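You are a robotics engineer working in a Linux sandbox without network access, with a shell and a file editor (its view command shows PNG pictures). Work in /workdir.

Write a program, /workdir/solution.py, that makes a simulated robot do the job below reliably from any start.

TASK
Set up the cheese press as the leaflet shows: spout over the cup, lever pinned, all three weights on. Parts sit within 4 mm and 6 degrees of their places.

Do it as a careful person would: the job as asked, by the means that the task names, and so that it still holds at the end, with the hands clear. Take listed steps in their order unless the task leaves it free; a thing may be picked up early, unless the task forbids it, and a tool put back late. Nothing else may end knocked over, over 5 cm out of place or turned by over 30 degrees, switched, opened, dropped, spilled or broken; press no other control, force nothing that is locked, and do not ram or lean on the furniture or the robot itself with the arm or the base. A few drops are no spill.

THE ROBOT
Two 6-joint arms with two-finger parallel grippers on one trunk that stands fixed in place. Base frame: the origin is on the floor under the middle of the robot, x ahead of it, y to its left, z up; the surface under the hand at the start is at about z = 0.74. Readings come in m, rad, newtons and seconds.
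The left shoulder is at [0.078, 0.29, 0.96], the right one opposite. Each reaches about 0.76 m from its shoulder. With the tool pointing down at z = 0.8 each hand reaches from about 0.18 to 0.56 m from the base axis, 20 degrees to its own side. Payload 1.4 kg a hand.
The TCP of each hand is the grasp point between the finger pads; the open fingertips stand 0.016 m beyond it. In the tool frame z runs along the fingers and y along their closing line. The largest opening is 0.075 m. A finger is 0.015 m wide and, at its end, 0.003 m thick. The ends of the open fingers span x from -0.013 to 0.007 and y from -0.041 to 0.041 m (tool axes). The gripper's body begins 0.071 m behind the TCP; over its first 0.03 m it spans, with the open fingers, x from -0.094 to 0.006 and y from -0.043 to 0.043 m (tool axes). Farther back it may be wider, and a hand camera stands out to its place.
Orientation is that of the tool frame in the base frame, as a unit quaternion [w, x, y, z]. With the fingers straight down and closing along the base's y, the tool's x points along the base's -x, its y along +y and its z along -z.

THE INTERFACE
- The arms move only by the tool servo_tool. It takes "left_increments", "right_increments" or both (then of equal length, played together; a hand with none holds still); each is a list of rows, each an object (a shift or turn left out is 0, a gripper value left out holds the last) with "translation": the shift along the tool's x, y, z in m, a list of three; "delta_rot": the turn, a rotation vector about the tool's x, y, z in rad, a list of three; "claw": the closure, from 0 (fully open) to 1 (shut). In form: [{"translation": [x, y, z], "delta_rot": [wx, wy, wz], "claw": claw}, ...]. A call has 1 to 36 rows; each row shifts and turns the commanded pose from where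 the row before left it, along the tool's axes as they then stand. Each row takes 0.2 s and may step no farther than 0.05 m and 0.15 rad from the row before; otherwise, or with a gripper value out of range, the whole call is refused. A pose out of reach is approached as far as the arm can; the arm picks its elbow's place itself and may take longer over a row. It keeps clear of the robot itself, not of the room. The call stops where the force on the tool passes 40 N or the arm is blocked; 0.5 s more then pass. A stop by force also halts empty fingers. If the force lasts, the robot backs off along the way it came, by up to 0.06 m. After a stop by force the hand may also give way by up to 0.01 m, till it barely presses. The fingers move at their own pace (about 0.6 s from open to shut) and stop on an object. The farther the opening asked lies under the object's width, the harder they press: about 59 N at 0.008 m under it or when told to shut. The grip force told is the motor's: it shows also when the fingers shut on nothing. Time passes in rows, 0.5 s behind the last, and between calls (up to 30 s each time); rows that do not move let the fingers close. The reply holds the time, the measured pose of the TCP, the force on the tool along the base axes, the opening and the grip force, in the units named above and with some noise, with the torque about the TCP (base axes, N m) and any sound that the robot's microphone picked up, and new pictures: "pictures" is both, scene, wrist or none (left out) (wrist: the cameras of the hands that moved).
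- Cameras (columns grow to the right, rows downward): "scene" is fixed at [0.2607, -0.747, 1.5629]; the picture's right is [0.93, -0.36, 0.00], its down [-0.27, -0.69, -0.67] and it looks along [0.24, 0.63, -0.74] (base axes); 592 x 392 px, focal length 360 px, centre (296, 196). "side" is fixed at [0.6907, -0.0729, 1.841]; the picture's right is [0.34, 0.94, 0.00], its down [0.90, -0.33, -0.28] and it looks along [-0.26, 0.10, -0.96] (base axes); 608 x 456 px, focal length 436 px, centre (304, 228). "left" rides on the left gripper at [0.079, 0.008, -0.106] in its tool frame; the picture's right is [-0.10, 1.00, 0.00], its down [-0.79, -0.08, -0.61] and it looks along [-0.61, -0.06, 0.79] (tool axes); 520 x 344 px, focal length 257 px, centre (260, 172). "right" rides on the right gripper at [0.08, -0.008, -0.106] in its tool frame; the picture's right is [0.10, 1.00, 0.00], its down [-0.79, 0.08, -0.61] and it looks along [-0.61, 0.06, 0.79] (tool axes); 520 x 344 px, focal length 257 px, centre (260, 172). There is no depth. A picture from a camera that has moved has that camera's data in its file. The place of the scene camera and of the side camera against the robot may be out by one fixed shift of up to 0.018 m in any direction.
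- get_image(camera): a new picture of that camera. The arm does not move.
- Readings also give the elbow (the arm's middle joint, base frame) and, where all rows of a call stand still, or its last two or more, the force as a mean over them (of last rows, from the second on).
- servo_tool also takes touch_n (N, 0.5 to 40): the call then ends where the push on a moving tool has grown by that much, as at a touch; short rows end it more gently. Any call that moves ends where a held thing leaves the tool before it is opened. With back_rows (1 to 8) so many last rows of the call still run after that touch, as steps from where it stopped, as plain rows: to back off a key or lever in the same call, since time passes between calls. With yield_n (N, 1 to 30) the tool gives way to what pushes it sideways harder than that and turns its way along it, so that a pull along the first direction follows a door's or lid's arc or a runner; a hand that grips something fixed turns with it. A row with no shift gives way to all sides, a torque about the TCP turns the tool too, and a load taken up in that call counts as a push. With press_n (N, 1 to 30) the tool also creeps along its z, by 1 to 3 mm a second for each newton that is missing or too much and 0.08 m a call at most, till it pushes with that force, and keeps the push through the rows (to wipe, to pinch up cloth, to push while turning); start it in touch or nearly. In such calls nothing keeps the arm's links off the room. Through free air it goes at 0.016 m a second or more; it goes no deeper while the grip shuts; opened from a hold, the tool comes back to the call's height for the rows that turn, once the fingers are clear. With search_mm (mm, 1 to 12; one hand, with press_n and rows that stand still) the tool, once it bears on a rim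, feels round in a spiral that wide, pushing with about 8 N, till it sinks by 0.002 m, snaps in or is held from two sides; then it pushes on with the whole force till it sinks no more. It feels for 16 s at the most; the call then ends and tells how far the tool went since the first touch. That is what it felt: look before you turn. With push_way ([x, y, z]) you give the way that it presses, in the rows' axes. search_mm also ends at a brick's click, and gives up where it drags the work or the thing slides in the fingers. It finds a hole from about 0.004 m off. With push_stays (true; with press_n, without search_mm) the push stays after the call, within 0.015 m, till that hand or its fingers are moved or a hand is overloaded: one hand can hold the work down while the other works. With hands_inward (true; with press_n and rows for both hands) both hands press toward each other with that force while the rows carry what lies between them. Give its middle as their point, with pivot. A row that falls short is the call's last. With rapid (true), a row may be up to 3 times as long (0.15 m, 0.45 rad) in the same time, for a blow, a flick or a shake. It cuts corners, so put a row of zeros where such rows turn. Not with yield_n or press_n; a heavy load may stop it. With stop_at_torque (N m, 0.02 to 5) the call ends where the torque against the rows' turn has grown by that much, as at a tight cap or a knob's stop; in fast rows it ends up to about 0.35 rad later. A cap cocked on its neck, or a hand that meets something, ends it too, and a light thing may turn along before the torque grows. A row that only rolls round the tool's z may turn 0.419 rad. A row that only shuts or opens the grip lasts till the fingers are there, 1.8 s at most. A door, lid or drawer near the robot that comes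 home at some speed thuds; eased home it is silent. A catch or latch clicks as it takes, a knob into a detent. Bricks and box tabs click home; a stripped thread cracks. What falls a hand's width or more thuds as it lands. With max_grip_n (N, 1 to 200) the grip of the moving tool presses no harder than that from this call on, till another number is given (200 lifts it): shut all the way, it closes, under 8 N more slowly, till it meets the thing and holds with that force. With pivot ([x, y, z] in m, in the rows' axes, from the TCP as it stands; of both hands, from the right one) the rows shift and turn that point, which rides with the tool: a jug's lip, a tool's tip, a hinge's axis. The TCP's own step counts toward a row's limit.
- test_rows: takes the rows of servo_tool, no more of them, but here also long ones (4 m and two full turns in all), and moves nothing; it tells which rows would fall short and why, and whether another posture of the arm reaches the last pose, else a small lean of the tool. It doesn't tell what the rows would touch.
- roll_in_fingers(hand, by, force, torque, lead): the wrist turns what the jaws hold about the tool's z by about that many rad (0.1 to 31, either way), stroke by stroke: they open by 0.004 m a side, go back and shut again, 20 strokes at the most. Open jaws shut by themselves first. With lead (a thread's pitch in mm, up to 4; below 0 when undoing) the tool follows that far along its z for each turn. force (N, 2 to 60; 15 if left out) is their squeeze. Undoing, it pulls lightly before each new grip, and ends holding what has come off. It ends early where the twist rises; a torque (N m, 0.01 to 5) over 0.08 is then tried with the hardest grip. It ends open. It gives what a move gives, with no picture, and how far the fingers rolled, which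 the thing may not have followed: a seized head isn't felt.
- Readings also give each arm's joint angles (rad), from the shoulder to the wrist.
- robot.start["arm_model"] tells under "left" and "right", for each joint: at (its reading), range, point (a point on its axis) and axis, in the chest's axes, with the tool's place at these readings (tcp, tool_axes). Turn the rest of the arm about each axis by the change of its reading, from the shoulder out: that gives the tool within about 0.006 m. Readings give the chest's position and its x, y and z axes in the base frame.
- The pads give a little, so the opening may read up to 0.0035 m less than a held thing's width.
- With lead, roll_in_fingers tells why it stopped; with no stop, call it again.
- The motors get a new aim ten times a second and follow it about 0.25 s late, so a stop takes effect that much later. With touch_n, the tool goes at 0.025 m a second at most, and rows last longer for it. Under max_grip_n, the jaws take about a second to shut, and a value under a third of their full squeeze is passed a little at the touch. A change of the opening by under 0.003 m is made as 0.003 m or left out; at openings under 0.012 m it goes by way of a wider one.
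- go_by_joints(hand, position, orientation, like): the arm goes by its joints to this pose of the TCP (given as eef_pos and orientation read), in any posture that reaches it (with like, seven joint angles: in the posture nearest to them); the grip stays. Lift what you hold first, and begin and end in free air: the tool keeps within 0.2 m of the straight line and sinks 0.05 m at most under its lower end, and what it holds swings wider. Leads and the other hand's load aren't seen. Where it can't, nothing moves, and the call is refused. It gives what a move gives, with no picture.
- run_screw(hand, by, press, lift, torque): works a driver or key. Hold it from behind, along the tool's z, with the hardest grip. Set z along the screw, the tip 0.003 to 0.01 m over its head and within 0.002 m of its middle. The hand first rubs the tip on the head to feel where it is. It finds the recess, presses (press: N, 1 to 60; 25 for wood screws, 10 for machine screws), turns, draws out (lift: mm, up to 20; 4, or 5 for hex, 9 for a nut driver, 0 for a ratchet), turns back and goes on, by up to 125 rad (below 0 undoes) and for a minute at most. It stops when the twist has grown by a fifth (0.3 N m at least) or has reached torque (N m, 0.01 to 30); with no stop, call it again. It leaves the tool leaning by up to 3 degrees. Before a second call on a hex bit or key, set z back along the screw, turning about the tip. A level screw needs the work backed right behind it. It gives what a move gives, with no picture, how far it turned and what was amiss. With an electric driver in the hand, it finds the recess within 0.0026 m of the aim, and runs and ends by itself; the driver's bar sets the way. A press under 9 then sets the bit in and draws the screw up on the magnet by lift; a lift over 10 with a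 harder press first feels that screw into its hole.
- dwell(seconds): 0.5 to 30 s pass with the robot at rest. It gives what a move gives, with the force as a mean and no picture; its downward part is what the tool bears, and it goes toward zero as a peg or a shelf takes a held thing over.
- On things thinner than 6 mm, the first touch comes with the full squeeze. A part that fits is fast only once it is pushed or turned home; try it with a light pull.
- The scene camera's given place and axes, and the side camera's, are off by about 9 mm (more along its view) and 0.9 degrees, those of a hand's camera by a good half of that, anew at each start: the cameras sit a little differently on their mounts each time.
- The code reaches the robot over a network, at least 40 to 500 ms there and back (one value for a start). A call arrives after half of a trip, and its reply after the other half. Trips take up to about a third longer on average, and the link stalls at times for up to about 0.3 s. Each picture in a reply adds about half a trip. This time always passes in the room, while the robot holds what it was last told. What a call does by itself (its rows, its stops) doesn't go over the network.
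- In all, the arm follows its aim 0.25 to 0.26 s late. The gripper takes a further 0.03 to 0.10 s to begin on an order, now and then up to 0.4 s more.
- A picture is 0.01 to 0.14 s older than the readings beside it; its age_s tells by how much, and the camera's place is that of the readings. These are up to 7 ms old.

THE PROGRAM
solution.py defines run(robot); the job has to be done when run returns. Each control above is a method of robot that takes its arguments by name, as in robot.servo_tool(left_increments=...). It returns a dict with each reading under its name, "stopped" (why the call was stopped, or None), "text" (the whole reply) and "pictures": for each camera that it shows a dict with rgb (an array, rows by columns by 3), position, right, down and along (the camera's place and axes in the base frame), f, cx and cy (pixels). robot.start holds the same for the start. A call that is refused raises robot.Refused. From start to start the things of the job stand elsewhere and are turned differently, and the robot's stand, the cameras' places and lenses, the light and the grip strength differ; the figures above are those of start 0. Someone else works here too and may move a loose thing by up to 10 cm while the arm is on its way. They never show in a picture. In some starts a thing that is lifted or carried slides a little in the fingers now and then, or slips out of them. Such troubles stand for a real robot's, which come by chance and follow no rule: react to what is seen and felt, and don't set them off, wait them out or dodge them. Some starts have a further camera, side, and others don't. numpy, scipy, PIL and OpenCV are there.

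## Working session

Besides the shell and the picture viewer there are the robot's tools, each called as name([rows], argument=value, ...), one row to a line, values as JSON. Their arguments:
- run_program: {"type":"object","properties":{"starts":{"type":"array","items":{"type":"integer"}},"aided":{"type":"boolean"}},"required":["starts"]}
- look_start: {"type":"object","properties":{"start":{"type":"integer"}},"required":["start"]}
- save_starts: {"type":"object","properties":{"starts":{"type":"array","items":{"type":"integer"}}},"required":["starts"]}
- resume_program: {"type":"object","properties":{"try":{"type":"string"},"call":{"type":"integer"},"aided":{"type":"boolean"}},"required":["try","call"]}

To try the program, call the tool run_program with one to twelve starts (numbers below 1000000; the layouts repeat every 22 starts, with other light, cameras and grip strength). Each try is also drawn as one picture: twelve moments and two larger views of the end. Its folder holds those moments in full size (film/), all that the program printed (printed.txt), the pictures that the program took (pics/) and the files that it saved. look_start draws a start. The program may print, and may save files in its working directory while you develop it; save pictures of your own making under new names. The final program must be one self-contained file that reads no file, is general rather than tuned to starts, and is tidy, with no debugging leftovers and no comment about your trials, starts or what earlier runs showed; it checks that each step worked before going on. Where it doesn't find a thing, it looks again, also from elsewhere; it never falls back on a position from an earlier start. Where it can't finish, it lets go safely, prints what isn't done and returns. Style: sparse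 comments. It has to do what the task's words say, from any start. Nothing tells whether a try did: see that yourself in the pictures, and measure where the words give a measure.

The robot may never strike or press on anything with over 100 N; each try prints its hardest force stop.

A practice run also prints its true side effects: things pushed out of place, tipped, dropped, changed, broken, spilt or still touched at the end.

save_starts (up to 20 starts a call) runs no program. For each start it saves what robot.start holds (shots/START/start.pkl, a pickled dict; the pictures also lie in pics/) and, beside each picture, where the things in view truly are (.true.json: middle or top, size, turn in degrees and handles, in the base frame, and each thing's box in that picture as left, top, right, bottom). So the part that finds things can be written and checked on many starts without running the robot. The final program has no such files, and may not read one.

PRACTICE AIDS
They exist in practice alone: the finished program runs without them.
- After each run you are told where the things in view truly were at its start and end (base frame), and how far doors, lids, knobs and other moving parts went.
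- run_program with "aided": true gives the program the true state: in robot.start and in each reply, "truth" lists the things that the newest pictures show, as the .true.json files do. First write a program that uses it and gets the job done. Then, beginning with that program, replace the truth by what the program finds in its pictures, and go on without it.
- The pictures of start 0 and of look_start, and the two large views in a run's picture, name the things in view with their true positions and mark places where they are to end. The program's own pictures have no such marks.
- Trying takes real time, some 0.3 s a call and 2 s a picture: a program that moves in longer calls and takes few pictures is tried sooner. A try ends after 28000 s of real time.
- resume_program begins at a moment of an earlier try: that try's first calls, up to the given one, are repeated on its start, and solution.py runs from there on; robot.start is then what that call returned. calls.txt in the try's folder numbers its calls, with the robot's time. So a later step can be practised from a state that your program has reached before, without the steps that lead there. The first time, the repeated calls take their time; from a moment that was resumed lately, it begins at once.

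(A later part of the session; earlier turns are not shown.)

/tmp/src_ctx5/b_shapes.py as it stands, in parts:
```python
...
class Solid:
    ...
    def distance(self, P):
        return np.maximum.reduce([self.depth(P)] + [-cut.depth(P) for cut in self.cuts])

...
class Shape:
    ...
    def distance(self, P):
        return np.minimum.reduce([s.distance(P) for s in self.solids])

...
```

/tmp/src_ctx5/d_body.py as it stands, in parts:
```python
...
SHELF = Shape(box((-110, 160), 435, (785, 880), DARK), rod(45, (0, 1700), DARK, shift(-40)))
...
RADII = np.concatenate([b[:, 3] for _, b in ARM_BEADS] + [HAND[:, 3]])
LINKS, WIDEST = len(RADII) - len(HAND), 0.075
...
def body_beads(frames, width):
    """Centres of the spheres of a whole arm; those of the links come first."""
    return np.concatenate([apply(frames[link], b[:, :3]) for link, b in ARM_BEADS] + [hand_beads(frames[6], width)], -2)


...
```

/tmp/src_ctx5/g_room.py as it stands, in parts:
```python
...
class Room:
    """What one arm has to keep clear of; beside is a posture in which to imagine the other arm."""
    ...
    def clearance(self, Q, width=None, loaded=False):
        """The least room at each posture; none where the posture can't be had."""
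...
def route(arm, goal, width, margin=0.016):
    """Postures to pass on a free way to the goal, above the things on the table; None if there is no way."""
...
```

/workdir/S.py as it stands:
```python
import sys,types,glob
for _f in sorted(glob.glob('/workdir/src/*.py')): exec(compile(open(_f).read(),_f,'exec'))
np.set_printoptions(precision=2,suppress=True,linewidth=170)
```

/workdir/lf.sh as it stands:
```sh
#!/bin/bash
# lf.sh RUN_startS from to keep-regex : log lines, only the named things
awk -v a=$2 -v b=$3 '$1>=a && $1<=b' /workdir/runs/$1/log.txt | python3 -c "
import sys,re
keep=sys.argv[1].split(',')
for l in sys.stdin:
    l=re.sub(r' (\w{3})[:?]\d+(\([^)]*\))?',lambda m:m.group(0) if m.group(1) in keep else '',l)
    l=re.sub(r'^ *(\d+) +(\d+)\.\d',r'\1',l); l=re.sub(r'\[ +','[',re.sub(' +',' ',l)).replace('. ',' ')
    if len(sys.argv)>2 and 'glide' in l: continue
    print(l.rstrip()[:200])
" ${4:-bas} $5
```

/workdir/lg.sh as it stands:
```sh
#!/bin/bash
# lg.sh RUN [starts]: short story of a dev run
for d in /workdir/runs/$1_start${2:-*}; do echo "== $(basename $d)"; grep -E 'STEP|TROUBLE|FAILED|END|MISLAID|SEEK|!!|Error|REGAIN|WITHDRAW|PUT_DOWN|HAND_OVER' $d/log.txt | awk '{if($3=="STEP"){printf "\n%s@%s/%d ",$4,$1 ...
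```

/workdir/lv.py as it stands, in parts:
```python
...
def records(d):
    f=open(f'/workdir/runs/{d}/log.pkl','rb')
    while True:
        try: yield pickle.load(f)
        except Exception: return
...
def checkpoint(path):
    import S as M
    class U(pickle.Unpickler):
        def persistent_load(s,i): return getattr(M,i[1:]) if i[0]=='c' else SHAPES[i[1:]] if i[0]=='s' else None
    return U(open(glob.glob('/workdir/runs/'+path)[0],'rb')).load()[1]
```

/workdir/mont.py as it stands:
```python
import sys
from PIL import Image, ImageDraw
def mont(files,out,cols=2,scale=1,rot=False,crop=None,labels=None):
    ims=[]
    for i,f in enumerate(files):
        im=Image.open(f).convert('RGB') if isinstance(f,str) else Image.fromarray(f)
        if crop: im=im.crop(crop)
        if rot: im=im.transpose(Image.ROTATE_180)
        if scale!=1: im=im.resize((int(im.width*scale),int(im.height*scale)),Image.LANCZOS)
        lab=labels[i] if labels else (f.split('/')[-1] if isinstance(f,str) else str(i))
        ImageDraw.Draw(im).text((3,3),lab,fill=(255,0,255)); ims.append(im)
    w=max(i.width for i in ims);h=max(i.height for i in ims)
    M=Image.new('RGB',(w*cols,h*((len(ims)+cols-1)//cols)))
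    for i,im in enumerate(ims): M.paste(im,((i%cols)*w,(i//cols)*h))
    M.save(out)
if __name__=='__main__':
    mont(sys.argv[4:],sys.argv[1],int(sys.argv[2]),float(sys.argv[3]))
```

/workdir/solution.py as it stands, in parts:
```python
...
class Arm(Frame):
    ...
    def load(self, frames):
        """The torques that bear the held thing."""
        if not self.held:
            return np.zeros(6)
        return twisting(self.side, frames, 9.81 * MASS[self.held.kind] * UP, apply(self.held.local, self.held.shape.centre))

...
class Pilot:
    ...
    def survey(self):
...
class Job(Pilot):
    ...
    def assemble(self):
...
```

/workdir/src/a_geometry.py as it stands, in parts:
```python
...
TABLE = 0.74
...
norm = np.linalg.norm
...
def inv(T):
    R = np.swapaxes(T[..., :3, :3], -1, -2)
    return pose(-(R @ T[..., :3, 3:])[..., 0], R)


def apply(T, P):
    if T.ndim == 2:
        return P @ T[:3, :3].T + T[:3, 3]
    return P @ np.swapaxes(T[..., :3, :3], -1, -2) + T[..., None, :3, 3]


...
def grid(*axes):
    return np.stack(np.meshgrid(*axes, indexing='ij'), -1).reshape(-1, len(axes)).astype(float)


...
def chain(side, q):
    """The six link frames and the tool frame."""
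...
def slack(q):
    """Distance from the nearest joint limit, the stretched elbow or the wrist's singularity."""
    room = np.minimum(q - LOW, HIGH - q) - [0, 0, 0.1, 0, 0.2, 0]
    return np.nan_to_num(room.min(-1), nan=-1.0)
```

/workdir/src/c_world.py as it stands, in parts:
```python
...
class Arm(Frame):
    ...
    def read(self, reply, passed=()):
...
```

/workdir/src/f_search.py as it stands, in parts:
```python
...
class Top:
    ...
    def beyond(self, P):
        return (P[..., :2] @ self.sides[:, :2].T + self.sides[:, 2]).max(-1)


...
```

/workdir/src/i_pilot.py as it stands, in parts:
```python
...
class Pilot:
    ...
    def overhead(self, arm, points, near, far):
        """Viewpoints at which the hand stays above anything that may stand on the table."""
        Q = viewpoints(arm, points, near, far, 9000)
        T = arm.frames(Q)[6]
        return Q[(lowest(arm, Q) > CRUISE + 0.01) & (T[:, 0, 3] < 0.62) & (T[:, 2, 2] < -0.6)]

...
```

View /workdir/v/lv.png

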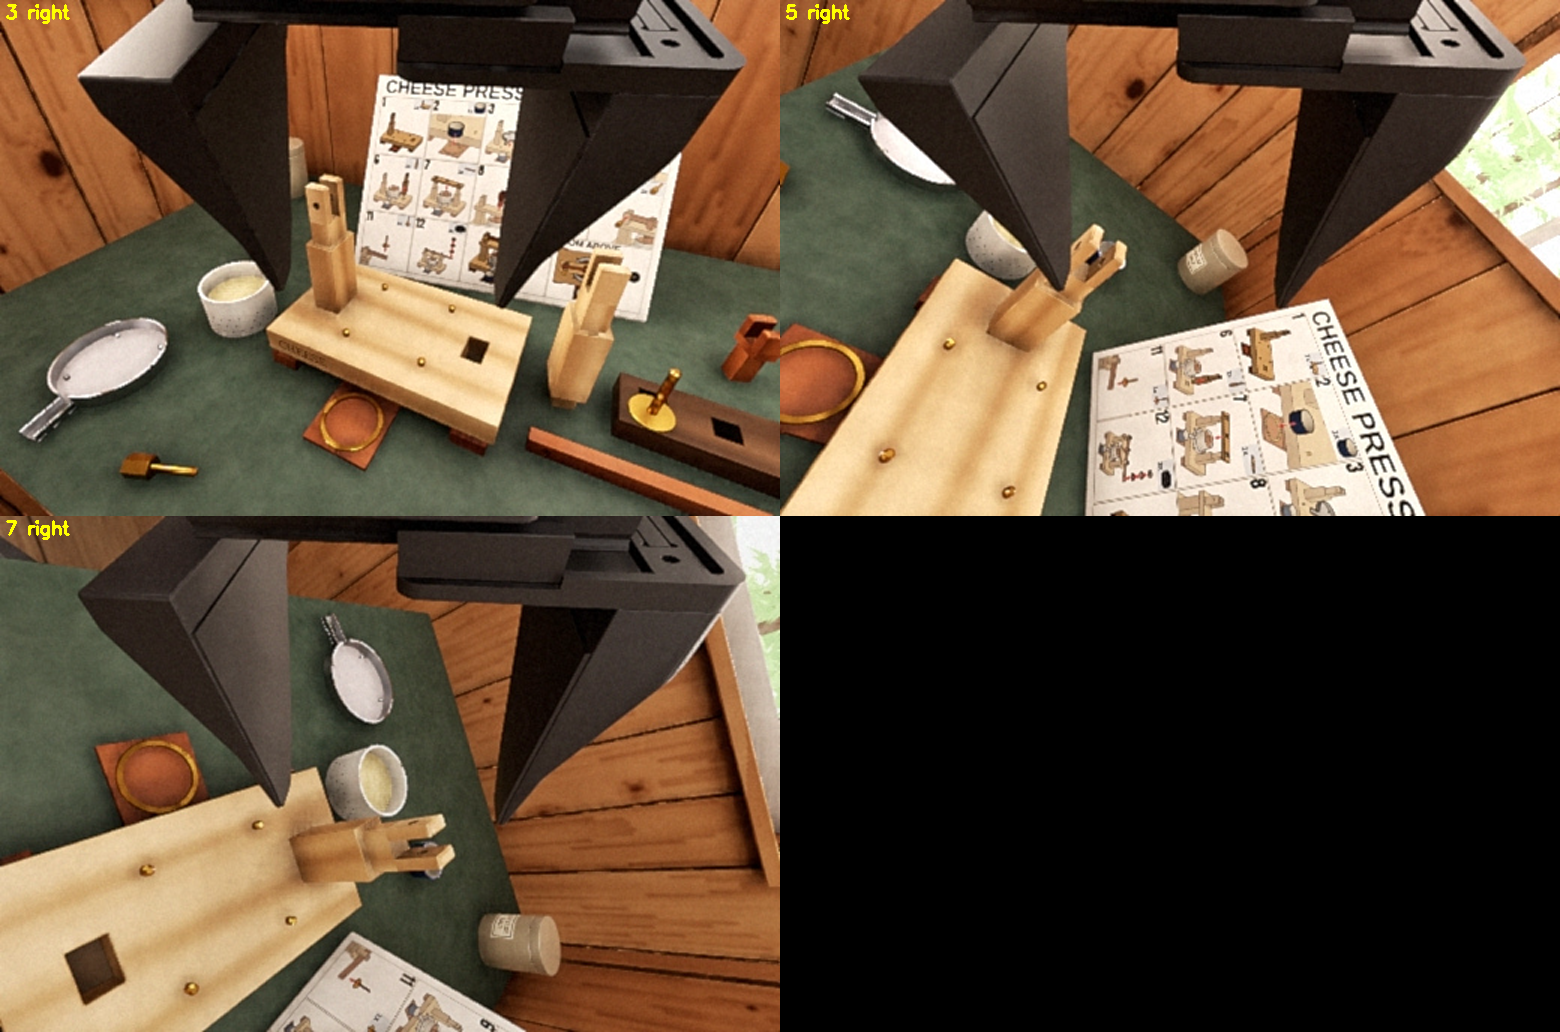

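```bash
cd /workdir; ./lf.sh 016_start114 38 60 cup,bas | cut -c1-170 | head -60
```

```text
38 look l bas:81(0.8 -6.1 -0.2)
39 travel left (0.579 0.184 0.998) pitch 21
40 look l bas:84(0.9 -5.9 -0.2)
41 travel left (0.191 0.473 0.999) pitch 7
42 look l
43 travel left (0.292 0.417 1.024) pitch 6
43 find leaflet True [811.1 32.8 875.3] tilt 0 1.50/0.86 1.39/0.75 1.31/0.73
43 find bar True [438.4 -290.6 749 ] tilt 0 (4.4 -1.6 0.0) 1.40/0.92 1.39/0.91 0.85/0.52
43 find mold True [465.7 280.4 769.4] tilt 0 (2.7 -5.6 -0.6) 1.27/0.73 0.67/0.25 0.66/0.24
43 find pan True [321.8 293.3 749.6] tilt 0 (1.8 -4.7 -0.4) 1.29/0.69 1.28/0.68 1.25/0.64
43 find follower True [336.9 -11 756.6] tilt 0 (1.9 -4.0 -0.4) 1.42/0.79 0.74/0.22 0.72/0.20
43 find lever True [524.2 -278.2 750 ] tilt 0 (4.2 -1.2 -0.0) 1.40/0.90 1.28/0.79 1.17/0.72
43 find rack True [583.6 -273.2 752.5] tilt 0 1.19/0.72 1.19/0.72 1.09/0.62
43 find post True [684 37.7 831 ] tilt 0 (2.0 0.7 0.0) 1.07/0.67 1.06/0.68 0.54/0.31 [1.6s]
43 find cup True [317.6 123.7 756.9] tilt 0 (0.6 -3.3 -0.1) 1.24/0.60
43 find weight 1 True [329.7 -166.1 747.5] tilt 0 (2.7 -1.1 -0.5) 1.44/0.90 1.36/0.91 1.10/0.72
43 find weight 2 True [346.8 -273.4 747.5] tilt 0 (3.8 -1.4 -0.5) 1.36/0.91 1.10/0.72
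43 find weight 3 True [332.2 -491.3 747.5] tilt 0 (3.2 -2.3 -0.5) 1.09/0.72 0.33/0.00 0.33/0.00
43 find plunger True [631.2 -420.3 785.7] tilt 2 (-1.8 0.7 5.7) 1.08/0.75 0.98/0.66 0.93/0.53 [2.2s]
43 find pin True [455.4 441.9 749 ] tilt 0 (5.4 -6.1 0.0) 1.26/0.60 1.07/0.45 1.00/0.40
43 find spindle True [684.7 -341.8 750.7] tilt 107 (3.7 -10.8 -3.3) 1.15/0.66 1.00/0.48 0.97/0.47 [3.6s]
43 STEP cup
43 plan cup: fit cost 0.8 right (0.316 0.122 0.769) pitch 15
43 TAKE cup right
44 travel right (0.309 0.108 0.822) pitch 15
45 MISLAID cup
45 look r bas:81(-0.4 -7.4 -0.3) cup?5(-58.4 -13.3 -0.1)
45 TROUBLE cup: it has moved
45 SEEK cup
46 travel right (0.286 -0.446 1.030) pitch 11
47 travel left (0.285 0.204 0.983) pitch 1
48 look l bas:72(1.8 -5.4 -0.4)
48 find cup False [317.6 123.7 756.9] tilt 0 0.85/0.36 0.84/0.44 0.73/0.36
48 TROUBLE cup: it is not to be found
48 SEEK cup
48 TROUBLE cup: it is not to be found
48 SEEK cup
48 TROUBLE cup: it is not to be found
48 SEEK cup
48 TROUBLE cup: it is not to be found
48 SEEK cup
48 TROUBLE cup: it is not to be found
48 SEEK cup
48 TROUBLE cup: it is not to be found
48 SEEK cup
48 TROUBLE cup: it is not to be found
48 SEEK cup
48 TROUBLE cup: it is not to be found
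48 SEEK cup
48 TROUBLE cup: it is not to be found
48 FAILED cup
49 travel left (0.296 0.416 1.025) pitch 5
49 END cpu 33 mem 304
```

```bash
cd /workdir; W=1500 ./lg.sh 016 111;  W=1500 ./lg.sh 016 119; W=1500 ./lg.sh 016 130; W=1500 ./lg.sh 016 116
```

```text
== 016_start111

cup@43/95 
pan@66/147 |73 !! servo_tool {'stopped': 'stopped in row 6 (left hand): the held thi|73 TROUBLE pan: stopped in row 6 (left hand): the held thing left the to|73 SEEK pan
mold@113/234 
follower@137/270 
post@164/311 |208 WITHDRAW post gap 3.9
bar@235/423 |244 HAND_OVER bar left
plunger@283/508 |313 TROUBLE plunger: it is not in its place|345 TROUBLE plunger: it is not in its place|375 TROUBLE plunger: it is not in its place
lever@402/686 |411 HAND_OVER lever right
pin@453/774 |464 TROUBLE pin: row 19 steps farther than a row can; nothing moved|513 WITHDRAW pin gap 29.8|556 WITHDRAW pin gap 28.6|596 WITHDRAW pin gap 18.5|602 TROUBLE pin: out of reach|651 WITHDRAW pin gap 29.1|689 WITHDRAW pin gap 16.9|695 TROUBLE pin: out of reach|712 TROUBLE pin: out of reach|727 TROUBLE pin: out of reach|743 TROUBLE pin: out of reach|759 TROUBLE pin: out of reach
spindle@811/1378 |821 END cpu 94 mem 312

== 016_start119

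cup@43/113 
pan@70/181 |75 MISLAID pan|76 TROUBLE pan: it has moved|76 SEEK pan
mold@108/258 
follower@139/312 
post@167/360 
bar@199/429 
plunger@235/500 
lever@270/568 |282 PUT_DOWN lever right
pin@326/682 |329 TROUBLE pin: it is not to be seen|329 SEEK pin|341 PUT_DOWN pin left|364 TROUBLE pin: it has moved|365 !! servo_tool {'stopped': 'stopped in row 5 (right hand): the force o|365 TROUBLE pin: stopped in row 5 (right hand): the force on the tool pas|421 WITHDRAW pin gap 17.9|428 TROUBLE pin: out of reach|470 WITHDRAW pin gap 18.8|487 TROUBLE pin: out of reach|488 !! servo_tool {'stopped': 'stopped in row 5 (right hand): the force o|488 TROUBLE pin: stopped in row 5 (right hand): the force on the tool pas|491 TROUBLE pin: the lever cannot be held|493 TROUBLE pin: the lever cannot be held|495 TROUBLE pin: the lever cannot be held|497 TROUBLE pin: the lever cannot be held|497 FAILED pin
pin(aside)@497/1014 |497 PUT_DOWN pin left|508 END cpu 72 mem 327

== 016_start130

cup@43/92 
pan@69/142 
mold@100/187 
follower@127/224 
post@158/267 
bar@194/327 |205 HAND_OVER bar left
plunger@243/412 
lever@275/467 |287 HAND_OVER lever right
pin@328/549 |382 WITHDRAW pin gap 42.9|386 TROUBLE pin: out of reach
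spindle@452/732 
weight@485/787 
weight@517/835 |554 TROUBLE weight 2: it is not in its place
weight@585/945 
inspect@613/986 |620 END cpu 72 mem 331

== 016_start116
|43 SEEK post
cup@65/205 
pan@91/247 
mold@122/298 
follower@157/349 
post@183/387 |183 SEEK post|210 TROUBLE post: it is not to be found|210 SEEK post|234 TROUBLE post: it is not to be found|234 SEEK post|261 PUT_DOWN post right
bar@305/679 |315 HAND_OVER bar right
plunger@359/776 
lever@390/833 |400 HAND_OVER lever right
pin@438/917 |452 PUT_DOWN pin right
spindle@517/1057 
weight@552/1118 
weight@584/1170 
weight@614/1216 
inspect@641/1261 |648 END cpu 174 mem 326
```

```bash
cd /workdir; export OMP_NUM_THREADS=1 OPENBLAS_NUM_THREADS=1; python lv.py 016_start114 45,48 c=2; grep -A22 "114" /dev/null; cat runs/016_start114/printed.txt | head -5; cat > /tmp/t1.py <<'E'
import sys; sys.path.insert(0,'/workdir')
from lv import *
j=checkpoint('016_start114/ck_43*'); w=j.world
for r in records('016_start114'):
    if r[0]==47 and r[1]=='servo_tool':
        for a in w.arms: a.read(r[3])
a=w.left; print(a.q,slack(a.q), a.tool[:3,3])
print(Room(a).clearance(a.q[None],WIDEST))
cells = grid(np.arange(0.17, 0.86, 0.035), np.arange(-0.6, 0.61, 0.035), [TABLE + 0.012])
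cells = cells[w.top.beyond(cells) < 0]; near=w.things['cup'].middle
wanted = 0.1 + np.exp(-(norm(cells[:, :2] - near[:2], axis=1) / 0.13) ** 2)
pts=cells[(wanted > 0.5 * wanted.max()) & (a.side * cells[:, 1] < 0.15)]
print(len(pts)); Q=j.overhead(a,pts,.28,.45); print(len(Q))
print(route(a,Q[0],WIDEST))
E
python /tmp/t1.py
```

```text
Stopped: cup: it is not to be found
Not done: cup, pan, mold, follower, post, bar, plunger, lever, pin, spindle, weight 1, weight 2, weight 3
[ 0.45 -0.06  1.84  1.22  1.58 -0.07] 0.31316761185363684 [0.29 0.21 0.98]
[0.02]
29
273
[array([ 0.78, -0.3 ,  1.9 ,  1.25,  1.71, -0.58])]
```

View /workdir/v/lv.png

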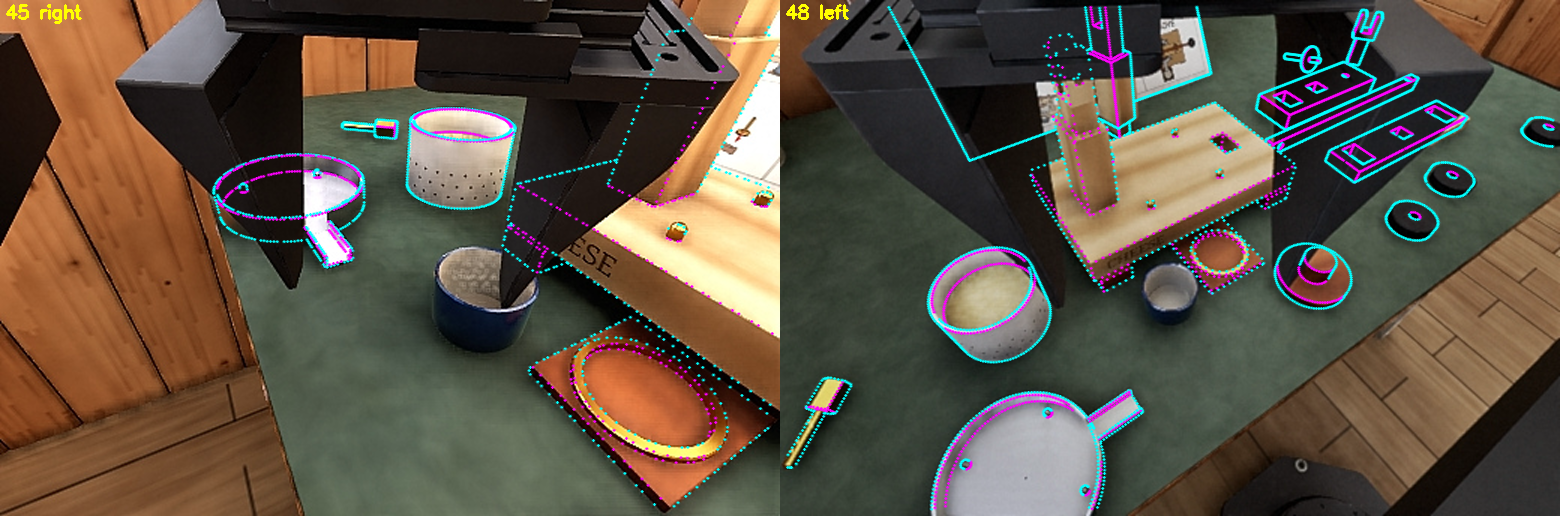

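```bash
cd /workdir; export OMP_NUM_THREADS=1 OPENBLAS_NUM_THREADS=1; ls runs/016_start114/pics | head -5; ls runs/016_start114/pics | wc -l; ls runs/016_start114; du -sh runs; df -h /workdir | tail -1; cat build.py; cat runs/016_start114/calls.txt | sed -n 1,12p
```

```text
000_left.json
000_left.png
000_right.json
000_right.png
000_scene.json
52
calls.txt
ck_43_103.60.pkl
film
film.png
log.pkl
log.txt
pics
printed.txt
solution.py
1.5G	runs
/dev/vda        252G  3.3G   78G   5% /
"""build.py [final | NAME]: concatenates src/*.py (+ dev/hooks.py + dev/NAME.py) into solution.py"""
import sys,glob
def source(): return ''.join(open(f).read() for f in sorted(glob.glob('/workdir/src/*.py')))
if __name__=='__main__':
    s=source()
    if sys.argv[1]!='final':
        s+='\n\n'+open('/workdir/dev/hooks.py').read()
        for n in sys.argv[1:]:
            if '=' in n: s+='\n'+n+'\n'
            elif n!='dev': s+='\n\n'+open(f'/workdir/dev/{n}.py').read()
    compile(s,'solution.py','exec')
    open('/workdir/solution.py','w').write(s.rstrip()+'\n')
    print(len(s.splitlines()),'lines')
1 3.4 s servo_tool
2 6.0 s servo_tool
3 6.1 s get_image
4 11.1 s servo_tool
5 11.2 s get_image
6 18.4 s servo_tool
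7 18.5 s get_image
8 21.9 s servo_tool
9 22.0 s get_image
10 28.6 s servo_tool
11 28.6 s get_image
12 33.4 s servo_tool
```

```bash
cd /workdir; ls runs/016_start114/pics | tr '\n' ' '; ls runs/016_start111/pics | wc -l; grep -c get_image runs/016_start111/calls.txt; ls runs/016_start111/pics | tail -3
```

```text
000_left.json 000_left.png 000_right.json 000_right.png 000_scene.json 000_scene.png 000_side.json 000_side.png 004_right.json 004_right.png 007_right.json 007_right.png 010_right.json 010_right.png 012_right.json 012_right.png 015_right.json 015_right.png 017_right.json 017_right.png 020_right.json 020_right.png 022_right.json 022_right.png 025_right.json 025_right.png 027_right.json 027_right.png 031_left.json 031_left.png 034_left.json 034_left.png 037_left.json 037_left.png 040_left.json 040_left.png 042_left.json 042_left.png 045_left.json 045_left.png 047_left.json 047_left.png 050_left.json 050_left.png 053_left.json 053_left.png 056_left.json 056_left.png 060_right.json 060_right.png 064_left.json 064_left.png 420
206
870_right.png
872_right.json
872_right.png
```

```bash
cd /workdir; export OMP_NUM_THREADS=1 OPENBLAS_NUM_THREADS=1; cat > rp.py <<'E'
"""replay(run, ck, upto, old=True): feeds a dev run's logged replies to the program again; gives (globals, job). Log: /tmp/rp/log.txt"""
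import sys, os, glob, pickle, types, cv2, numpy as np
from PIL import Image
def records(d):
    f = open(f'/workdir/runs/{d}/log.pkl', 'rb')
    while True:
        try: yield pickle.load(f)
        except Exception: return
class End(SystemExit): pass
def replay(d, ck, upto, old=True, prep=None):
    pngs = sorted(p for p in glob.glob(f'/workdir/runs/{d}/pics/*.png') if '/000_' not in p)
    pngs.sort(key=lambda p: int(os.path.basename(p).split('_')[0]))
    calls, k = {}, 0
    for r in records(d):
        if r[1] == 'start': start = r[3]
        elif r[1] != 'look':
            calls[r[0]] = r[1:] + (k,); k += r[1] == 'get_image'
    pngs = pngs[len(pngs) - k:]
    src = open(f'/workdir/runs/{d}/solution.py').read() if old else ''.join(open(f).read() for f in sorted(glob.glob('/workdir/src/*.py'))) + open('/workdir/dev/hooks.py').read()
    os.makedirs('/tmp/rp', exist_ok=True); os.chdir('/tmp/rp'); open('sol.py', 'w').write(src)
    M = types.ModuleType('sol'); sys.modules['sol'] = M; g = M.__dict__; exec(compile(src, '/tmp/rp/sol.py', 'exec'), g)
    class Robot:
        class Refused(Exception): pass
        def __getattr__(s, name):
            def call(**kw):
                n = g['_tap'].n + 1
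                if n > upto or n not in calls or calls[n][0] != name or name == 'get_image' and calls[n][1] != kw:
                    s.pending = name, kw; print('replay ends before', n, name); raise End
                r = calls[n][2]
                if name == 'get_image': r = {**r, 'pictures': {c: {**p, 'rgb': np.array(Image.open(pngs[calls[n][3]]).convert('RGB'))} for c, p in r['pictures'].items()}}
                return r
            return call
    robot = Robot(); robot.start = start
    tap = g['Tap'](robot); g['LIMIT'] = 1e9
    if prep: prep(g)
    try:
        if ck:
            tap.n, job = g['_U'](open(glob.glob(f'/workdir/runs/{d}/ck_{ck}_*')[0], 'rb')).load()
            job.robot, job.views = tap, []
            if job.world.things['cup'].fitted: job.clear_the_way = lambda: None
        else:
            job = g['Job'](tap); job.survey()
        job.assemble()
    except End: pass
    except g['Trouble'] as e: print('Trouble', e)
    return g, job
if __name__ == '__main__':
    replay(sys.argv[1], int(sys.argv[2]), int(sys.argv[3]), len(sys.argv) < 5); os.system('cut -c1-200 /tmp/rp/log.txt | tail -40')
E
cat > /tmp/t1.py <<'E'
import sys; sys.path.insert(0,'/workdir')
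from rp import *
g,j=replay('016_start114',43,48); globals().update(g); os.system('cut -c1-150 /tmp/rp/log.txt | head -16')
w=j.world; a=w.left
cells = grid(np.arange(0.17, 0.86, 0.035), np.arange(-0.6, 0.61, 0.035), [TABLE + 0.012])
cells = cells[w.top.beyond(cells) < 0]; near=w.things['cup'].middle
wanted = 0.1 + np.exp(-(norm(cells[:, :2] - near[:2], axis=1) / 0.13) ** 2)
for a in w.arms:
  pts=cells[(wanted > 0.5 * wanted.max()) & (a.side * cells[:, 1] < 0.15)]
  print(len(pts)); Q=j.overhead(a,pts,.28,.45); print(len(Q), np.percentile(Room(a).clearance(Q,WIDEST),[10,50,90,100])*1e3)
for n,t in w.things.items():
    if t.known: print(n,t.middle*1e3)
E
python /tmp/t1.py
```

```text
  43    0.0 STEP cup
  43    0.0   plan cup: fit cost 0.8 right (0.316 0.122 0.769) pitch 15 
  43    0.0   TAKE cup right
  44  132.2     travel right (0.309 0.108 0.822) pitch 15 
  45  132.2   MISLAID cup
  45  132.2     look r bas:81(-0.4 -7.4 -0.3) cup?5(-58.4 -13.3 -0.1) pan:57(2.4 -4.4 -0.4) mol:83(3.9 -4.7 -0.4) pin:82(4.0 -7.0 -0.1) 
  45  132.2   TROUBLE cup: it has moved
  45  132.2   SEEK cup
  46  139.3     travel right (0.286 -0.446 1.030) pitch 11 
  47  142.8     travel left (0.285 0.204 0.983) pitch 1 
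  48  142.8     look l bas:72(1.8 -5.4 -0.4) pan:66(3.3 -4.1 -0.4) mol:87(4.0 -4.4 -0.3) fol:80(1.9 -4.2 -0.4) pin:44(4.1 -5.7 -0.2) wei:89(1.1 -3.2 -
  48  142.8   find cup False [317.6 123.7 756.9] tilt 0  0.85/0.36 0.84/0.44 0.73/0.36 
  48  142.8   TROUBLE cup: it is not to be found
  48  142.8   SEEK cup
  48  142.8   TROUBLE cup: it is not to be found
  48  142.8   SEEK cup
Trouble cup: it is not to be found
29
260 [23.3 23.4 23.4 23.5]
19
104 [-6.5 29.  29.  29. ]
base [495.8  54.6 843.6]
leaflet [811.1  32.8 875.3]
rack [ 583.6 -273.2  752.5]
pan [323.3 293.9 749.6]
mold [467.  281.6 769.7]
follower [336.9 -11.2 756.6]
post [684.   37.7 831. ]
bar [ 438.4 -290.6  749. ]
plunger [ 631.2 -420.3  785.7]
lever [ 524.2 -278.2  750. ]
pin [454.1 442.3 748.8]
spindle [ 684.7 -341.8  750.7]
weight 1 [ 328.1 -168.2  747.5]
weight 2 [ 346.8 -273.4  747.5]
weight 3 [ 332.2 -491.3  747.5]
```

```bash
cd /workdir; export OMP_NUM_THREADS=1 OPENBLAS_NUM_THREADS=1; W=2500 ./lg.sh 016 118; ./lf.sh 016_start118 410 432 wei | cut -c1-330; python - <<'E'
from rp import *
for r in records('016_start118'):
    if r[0] in (416,417,418) and r[1]=='servo_tool': print(r[3]['text'][:900]); print()
E
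```

```text
== 016_start118

cup@43/92 
pan@74/156 |77 MISLAID pan|77 TROUBLE pan: it has moved|77 SEEK pan
mold@107/213 
follower@132/248 
post@159/285 
bar@198/348 
plunger@235/408 |265 TROUBLE plunger: it is not in its place
lever@294/504 
pin@326/553 
spindle@380/621 
weight@410/669 |416 !! servo_tool {'left hand out of reach, approached as far as the arm |416 TROUBLE weight 1: out of reach|423 !! servo_tool {'right hand out of reach, approached as far as the arm|423 TROUBLE weight 1: out of reach|429 !! servo_tool {'left hand out of reach, approached as far as the arm |429 TROUBLE weight 1: out of reach|436 !! servo_tool {'right hand out of reach, approached as far as the arm|436 TROUBLE weight 1: out of reach|441 !! servo_tool {'right hand out of reach, approached as far as the arm|441 TROUBLE weight 1: out of reach|444 !! servo_tool {'right hand out of reach, approached as far as the arm|444 TROUBLE weight 1: out of reach|450 !! servo_tool {'left hand out of reach, approached as far as the arm |450 TROUBLE weight 1: out of reach|451 !! servo_tool {'left hand out of reach, approached as far as the arm |451 TROUBLE weight 1: out of reach|456 !! servo_tool {'left hand out of reach, approached as far as the arm |456 TROUBLE weight 1: out of reach|463 !! servo_tool {'right hand out of reach, approached as far as the arm|463 TROUBLE weight 1: out of reach|463 FAILED weight 1|464 END cpu 75 mem 311

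410 look l
410 misfit spindle 0.9 mm 0.6 deg
410 DONE spindle
410 STEP weight 1
410 plan weight 1: fit cost 1.2 left (0.230 -0.171 0.759) pitch 45
411 travel right (0.292 -0.440 1.028) pitch 9
411 TAKE weight 1 left
412 travel left (0.231 -0.170 0.816) pitch 45
413 look l wei:89(-3.1 -1.4 -0.3) wei:95(-3.4 -3.1 -0.5) wei:93(-3.3 -2.6 -0.4)
414 glide l off [0.4 0.8 2.1 -2.4 -4.1 -0.6] lead [-0.6 -1 -4.2] F [-0.2 0.4 1.1]
415 look l wei:89(-3.1 -1.4 -0.3) wei:85(-3.4 -3.1 -0.5) wei:90(-3.2 -2.6 -0.4)
416 !! servo_tool {'left hand out of reach, approached as far as the arm can': "row 1 (row 1: the arm would meet the robot's body; short by 0.004 m and 0.0 rad)"}
416 TROUBLE weight 1: out of reach
416 plan weight 1: fit cost 1.7 right (0.229 -0.181 0.759) pitch 45
418 travel left (0.296 0.435 1.022) pitch 10
418 TAKE weight 1 right
419 travel right (0.234 -0.182 0.812) pitch 45
420 look r wei:83(-3.1 -1.5 -0.2)
421 glide r off [-1.7 0.7 -0.2 -0.2 2.3 4.4] lead [-1 0.4 1.3] F [0.1 0 0.7]
422 look r wei:78(-3.0 -1.5 -0.2)
423 !! servo_tool {'right hand out of reach, approached as far as the arm can': "row 2 (row 2: the arm would meet the robot's body; short by 0.006 m and 0.0 rad)"}
423 TROUBLE weight 1: out of reach
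423 plan weight 1: fit cost 2.3 left (0.230 -0.171 0.759) pitch 45
424 travel right (0.285 -0.439 1.030) pitch 9
424 TAKE weight 1 left
425 travel left (0.231 -0.172 0.812) pitch 45
426 look l wei:90(-3.0 -1.5 -0.2) wei:94(-3.4 -3.2 -0.5) wei:94(-3.1 -2.6 -0.4)
427 glide l off [0.6 -0.8 -0.3 -6.8 0.5 -2.6] lead [-1 1.9 -0.6] F [0.6 -0.5 0.3]
428 look l wei:91(-3.0 -1.5 -0.2) wei:86(-3.4 -3.2 -0.5) wei:92(-3.1 -2.6 -0.4)
429 !! servo_tool {'left hand out of reach, approached as far as the arm can': "row 1 (row 1: the arm would meet the robot's body; short by 0.006 m and 0.0 rad)"}
429 TROUBLE weight 1: out of reach
429 plan weight 1: fit cost 2.6 right (0.228 -0.179 0.760) pitch 30
431 travel left (0.291 0.433 1.029) pitch 10
431 TAKE weight 1 right
432 travel right (0.234 -0.208 0.807) pitch 30
clock: 682.8
left_eef_pos: [0.2273, -0.1791, 0.7784]
left_orientation: [0.197, 0.823, 0.419, -0.329]
left_contact_force: [-1.2, 3.8, 2.2]
left_ft_torque: [0.04, 0.02, -0.01]
left_width: 0.0746
left_finger_force: 0.0
left_joint angles: [1.089, 0.834, 0.0, 1.587, 0.253, 0.913, -0.949]
left_elbow: [0.1601, 0.1089, 1.1369]
left hand out of reach, approached as far as the arm can: row 1 (row 1: the arm would meet the robot's body; short by 0.004 m and 0.0 rad)
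right_eef_pos: [0.2927, -0.4404, 1.0273]
right_orientation: [0.09, -0.002, 0.996, 0.001]
right_contact_force: [0.8, 0.1, 1.0]
right_ft_torque: [0.01, 0.0, 0.0]
right_width: 0.0749
right_finger_force: 0.0
right_joint angles: [-0.52, 0.016, 0.0, 1.604, 1.365, 1.478, -0.517]
right_elbow: [0.0809, -0.312, 1.224]
left joints allow a turn about the tool's z of: [0.0, -3.142]
chest position: [-0.0002, 0.0001, 0.9601]
chest axes: [[1.0, 0.0, 0.

clock: 688.5
left_eef_pos: [0.5024, -0.0586, 1.0355]
left_orientation: [0.475, 0.59, 0.631, -0.171]
left_contact_force: [-3.6, 3.2, -2.0]
left_ft_torque: [-0.08, 0.0, -0.02]
left_width: 0.0746
left_finger_force: 0.1
left_joint angles: [0.604, 0.45, 0.0, 1.382, 0.309, 1.145, -0.665]
left_elbow: [0.1708, 0.223, 1.198]
right_eef_pos: [0.2927, -0.4401, 1.0272]
right_orientation: [0.09, -0.002, 0.996, 0.001]
right_contact_force: [0.9, -0.6, 0.6]
right_ft_torque: [0.02, -0.05, -0.01]
right_width: 0.0749
right_finger_force: 0.0
right_joint angles: [-0.518, 0.016, 0.0, 1.604, 1.365, 1.478, -0.517]
right_elbow: [0.0809, -0.312, 1.224]
left joints allow a turn about the tool's z of: [1.396, -2.793]
chest position: [-0.0002, 0.0001, 0.9601]
chest axes: [[1.0, 0.0, 0.0], [0.0, 1.0, 0.0], [0.0, 0.0, 1.0]]

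clock: 693.5
left_eef_pos: [0.2955, 0.4384, 1.0241]
left_orientation: [0.085, 0.006, 0.996, -0.002]
left_contact_force: [1.0, -0.1, 0.6]
left_ft_torque: [-0.01, 0.02, -0.02]
left_width: 0.0746
left_finger_force: 0.2
left_joint angles: [-0.506, 0.03, 0.0, 1.604, 1.363, 1.484, -0.511]
left_elbow: [0.0841, 0.3132, 1.2239]
right_eef_pos: [0.2925, -0.4404, 1.0272]
right_orientation: [0.09, -0.002, 0.996, 0.001]
right_contact_force: [0.3, -0.8, 1.0]
right_ft_torque: [-0.02, -0.02, -0.03]
right_width: 0.0749
right_finger_force: 0.1
right_joint angles: [-0.52, 0.016, 0.0, 1.604, 1.365, 1.478, -0.517]
right_elbow: [0.0809, -0.312, 1.224]
left joints allow a turn about the tool's z of: [1.571, -2.793]
chest position: [-0.0002, 0.0001, 0.9601]
chest axes: [[1.0, 0.0, 0.0], [0.0, 1.0, 0.0], [0.0, 0.0, 1.0]]
```

```bash
cd /workdir; export OMP_NUM_THREADS=1 OPENBLAS_NUM_THREADS=1; cat > /tmp/t2.py <<'E'
import sys; sys.path.insert(0,'/workdir')
from lv import *
for d in sorted(os.listdir('/workdir/runs')):
    if not os.path.exists(f'/workdir/runs/{d}/log.pkl') or d<'008': continue
    for r in records(d):
        if r[1]=='servo_tool':
            for k,v in r[3].items():
                if 'out of reach' in k:
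                    n=k.split()[0]; side=1 if n=='right' else -1
                    q=np.delete(r[3][n+'_joint angles'],2); F=chain(side,q); P=body_beads(F,r[3][n+'_width'])
                    g=SHELF.distance(P)-RADII; g[0]=9; i=g.argmin()
                    print(d,r[0],n,v[:110],'| gap %.0f bead %d'%(g[i]*1e3,i),P[i]*1e3,apply(inv(F[6]),P[i])*1e3, 'slack %.2f'%slack(q))
E
python - <<'E'
exec(open('/tmp/t2.py').read().replace('from lv import *','from lv import *\nimport os'))
E
```

```text
013_start0 476 left row 5 (row 5: joint 6 at its end (1 is at the shoulder); short by 0.006 m and 0.017 rad) | gap 87 bead 1 [  82.08  293.17 1012.71] [-152.09  227.57 -363.37] slack 0.01
013_start0 546 right row 17 (row 17: joint 4 at its end (1 is at the shoulder); short by 0.004 m and 0.017 rad) | gap 77 bead 1 [ 107.68 -282.81 1002.97] [  63.83  368.21 -133.67] slack 0.38
013_start0 549 right row 4 (row 4: joint 4 at its end (1 is at the shoulder); short by 0.013 m and 0.017 rad) | gap 78 bead 1 [ 105.55 -282.23 1004.19] [ 93.6  316.64 -78.19] slack 0.12
016_start118 416 left row 1 (row 1: the arm would meet the robot's body; short by 0.004 m and 0.0 rad) | gap 6 bead 112 [ 179.19 -152.8   864.12] [-67.  -50.3 -58. ] slack 0.68
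016_start118 423 right row 2 (row 2: the arm would meet the robot's body; short by 0.006 m and 0.0 rad) | gap 6 bead 63 [ 178.51 -195.35  855.89] [-67.    50.45 -58.  ] slack 0.18
016_start118 429 left row 1 (row 1: the arm would meet the robot's body; short by 0.006 m and 0.0 rad) | gap 6 bead 112 [ 179.46 -154.26  865.61] [-67.  -50.3 -58. ] slack 0.67
016_start118 436 right row 1 (row 1: the arm would meet the robot's body; short by 0.004 m and 0.0 rad) | gap 4 bead 63 [ 176.92 -163.38  858.12] [-67.    46.45 -58.  ] slack 0.23
016_start118 441 right row 2 (row 2: the arm would meet the robot's body; short by 0.008 m and 0.0 rad) | gap 6 bead 63 [ 179.35 -195.98  857.03] [-67.    50.45 -58.  ] slack 0.19
016_start118 444 right row 1 (row 1: the arm would meet the robot's body; short by 0.004 m and 0.0 rad) | gap 4 bead 59 [ 177.11 -151.1   867.22] [ -3.    50.45 -58.  ] slack 0.53
016_start118 450 left row 1 (row 1: the arm would meet the robot's body; short by 0.01 m and 0.0 rad) | gap 5 bead 112 [ 178.49 -148.66  867.47] [-67.  -50.3 -58. ] slack 0.46
016_start118 451 left row 34 (row 34: the arm would meet the robot's body; short by 0.004 m and 0.017 rad) | gap 4 bead 110 [ 176.76 -158.46  886.2 ] [-35.  -50.3 -58. ] slack 1.02
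016_start118 456 left row 2 (row 2: the arm would meet the robot's body; short by 0.009 m and 0.0 rad) | gap 5 bead 112 [ 178.37 -153.67  862.09] [-67.  -50.3 -58. ] slack 0.68
016_start118 463 right row 1 (row 1: the arm would meet the robot's body; short by 0.005 m and 0.0 rad) | gap 4 bead 63 [ 177.49 -164.62  858.75] [-67.    46.45 -58.  ] slack 0.23
016_start119 365 right row 4 (row 4: joint 4 at its end (1 is at the shoulder); short by 0.021 m and 0.07 rad) | gap 54 bead 1 [ 127.92 -287.5   979.53] [  68.71 -449.88 -196.48] slack 0.13
016_start119 488 right row 4 (row 4: joint 4 at its end (1 is at the shoulder); short by 0.01 m and 0.017 rad) | gap 52 bead 1 [ 128.26 -286.23  978.  ] [  81.91 -446.04 -196.13] slack 0.14
```

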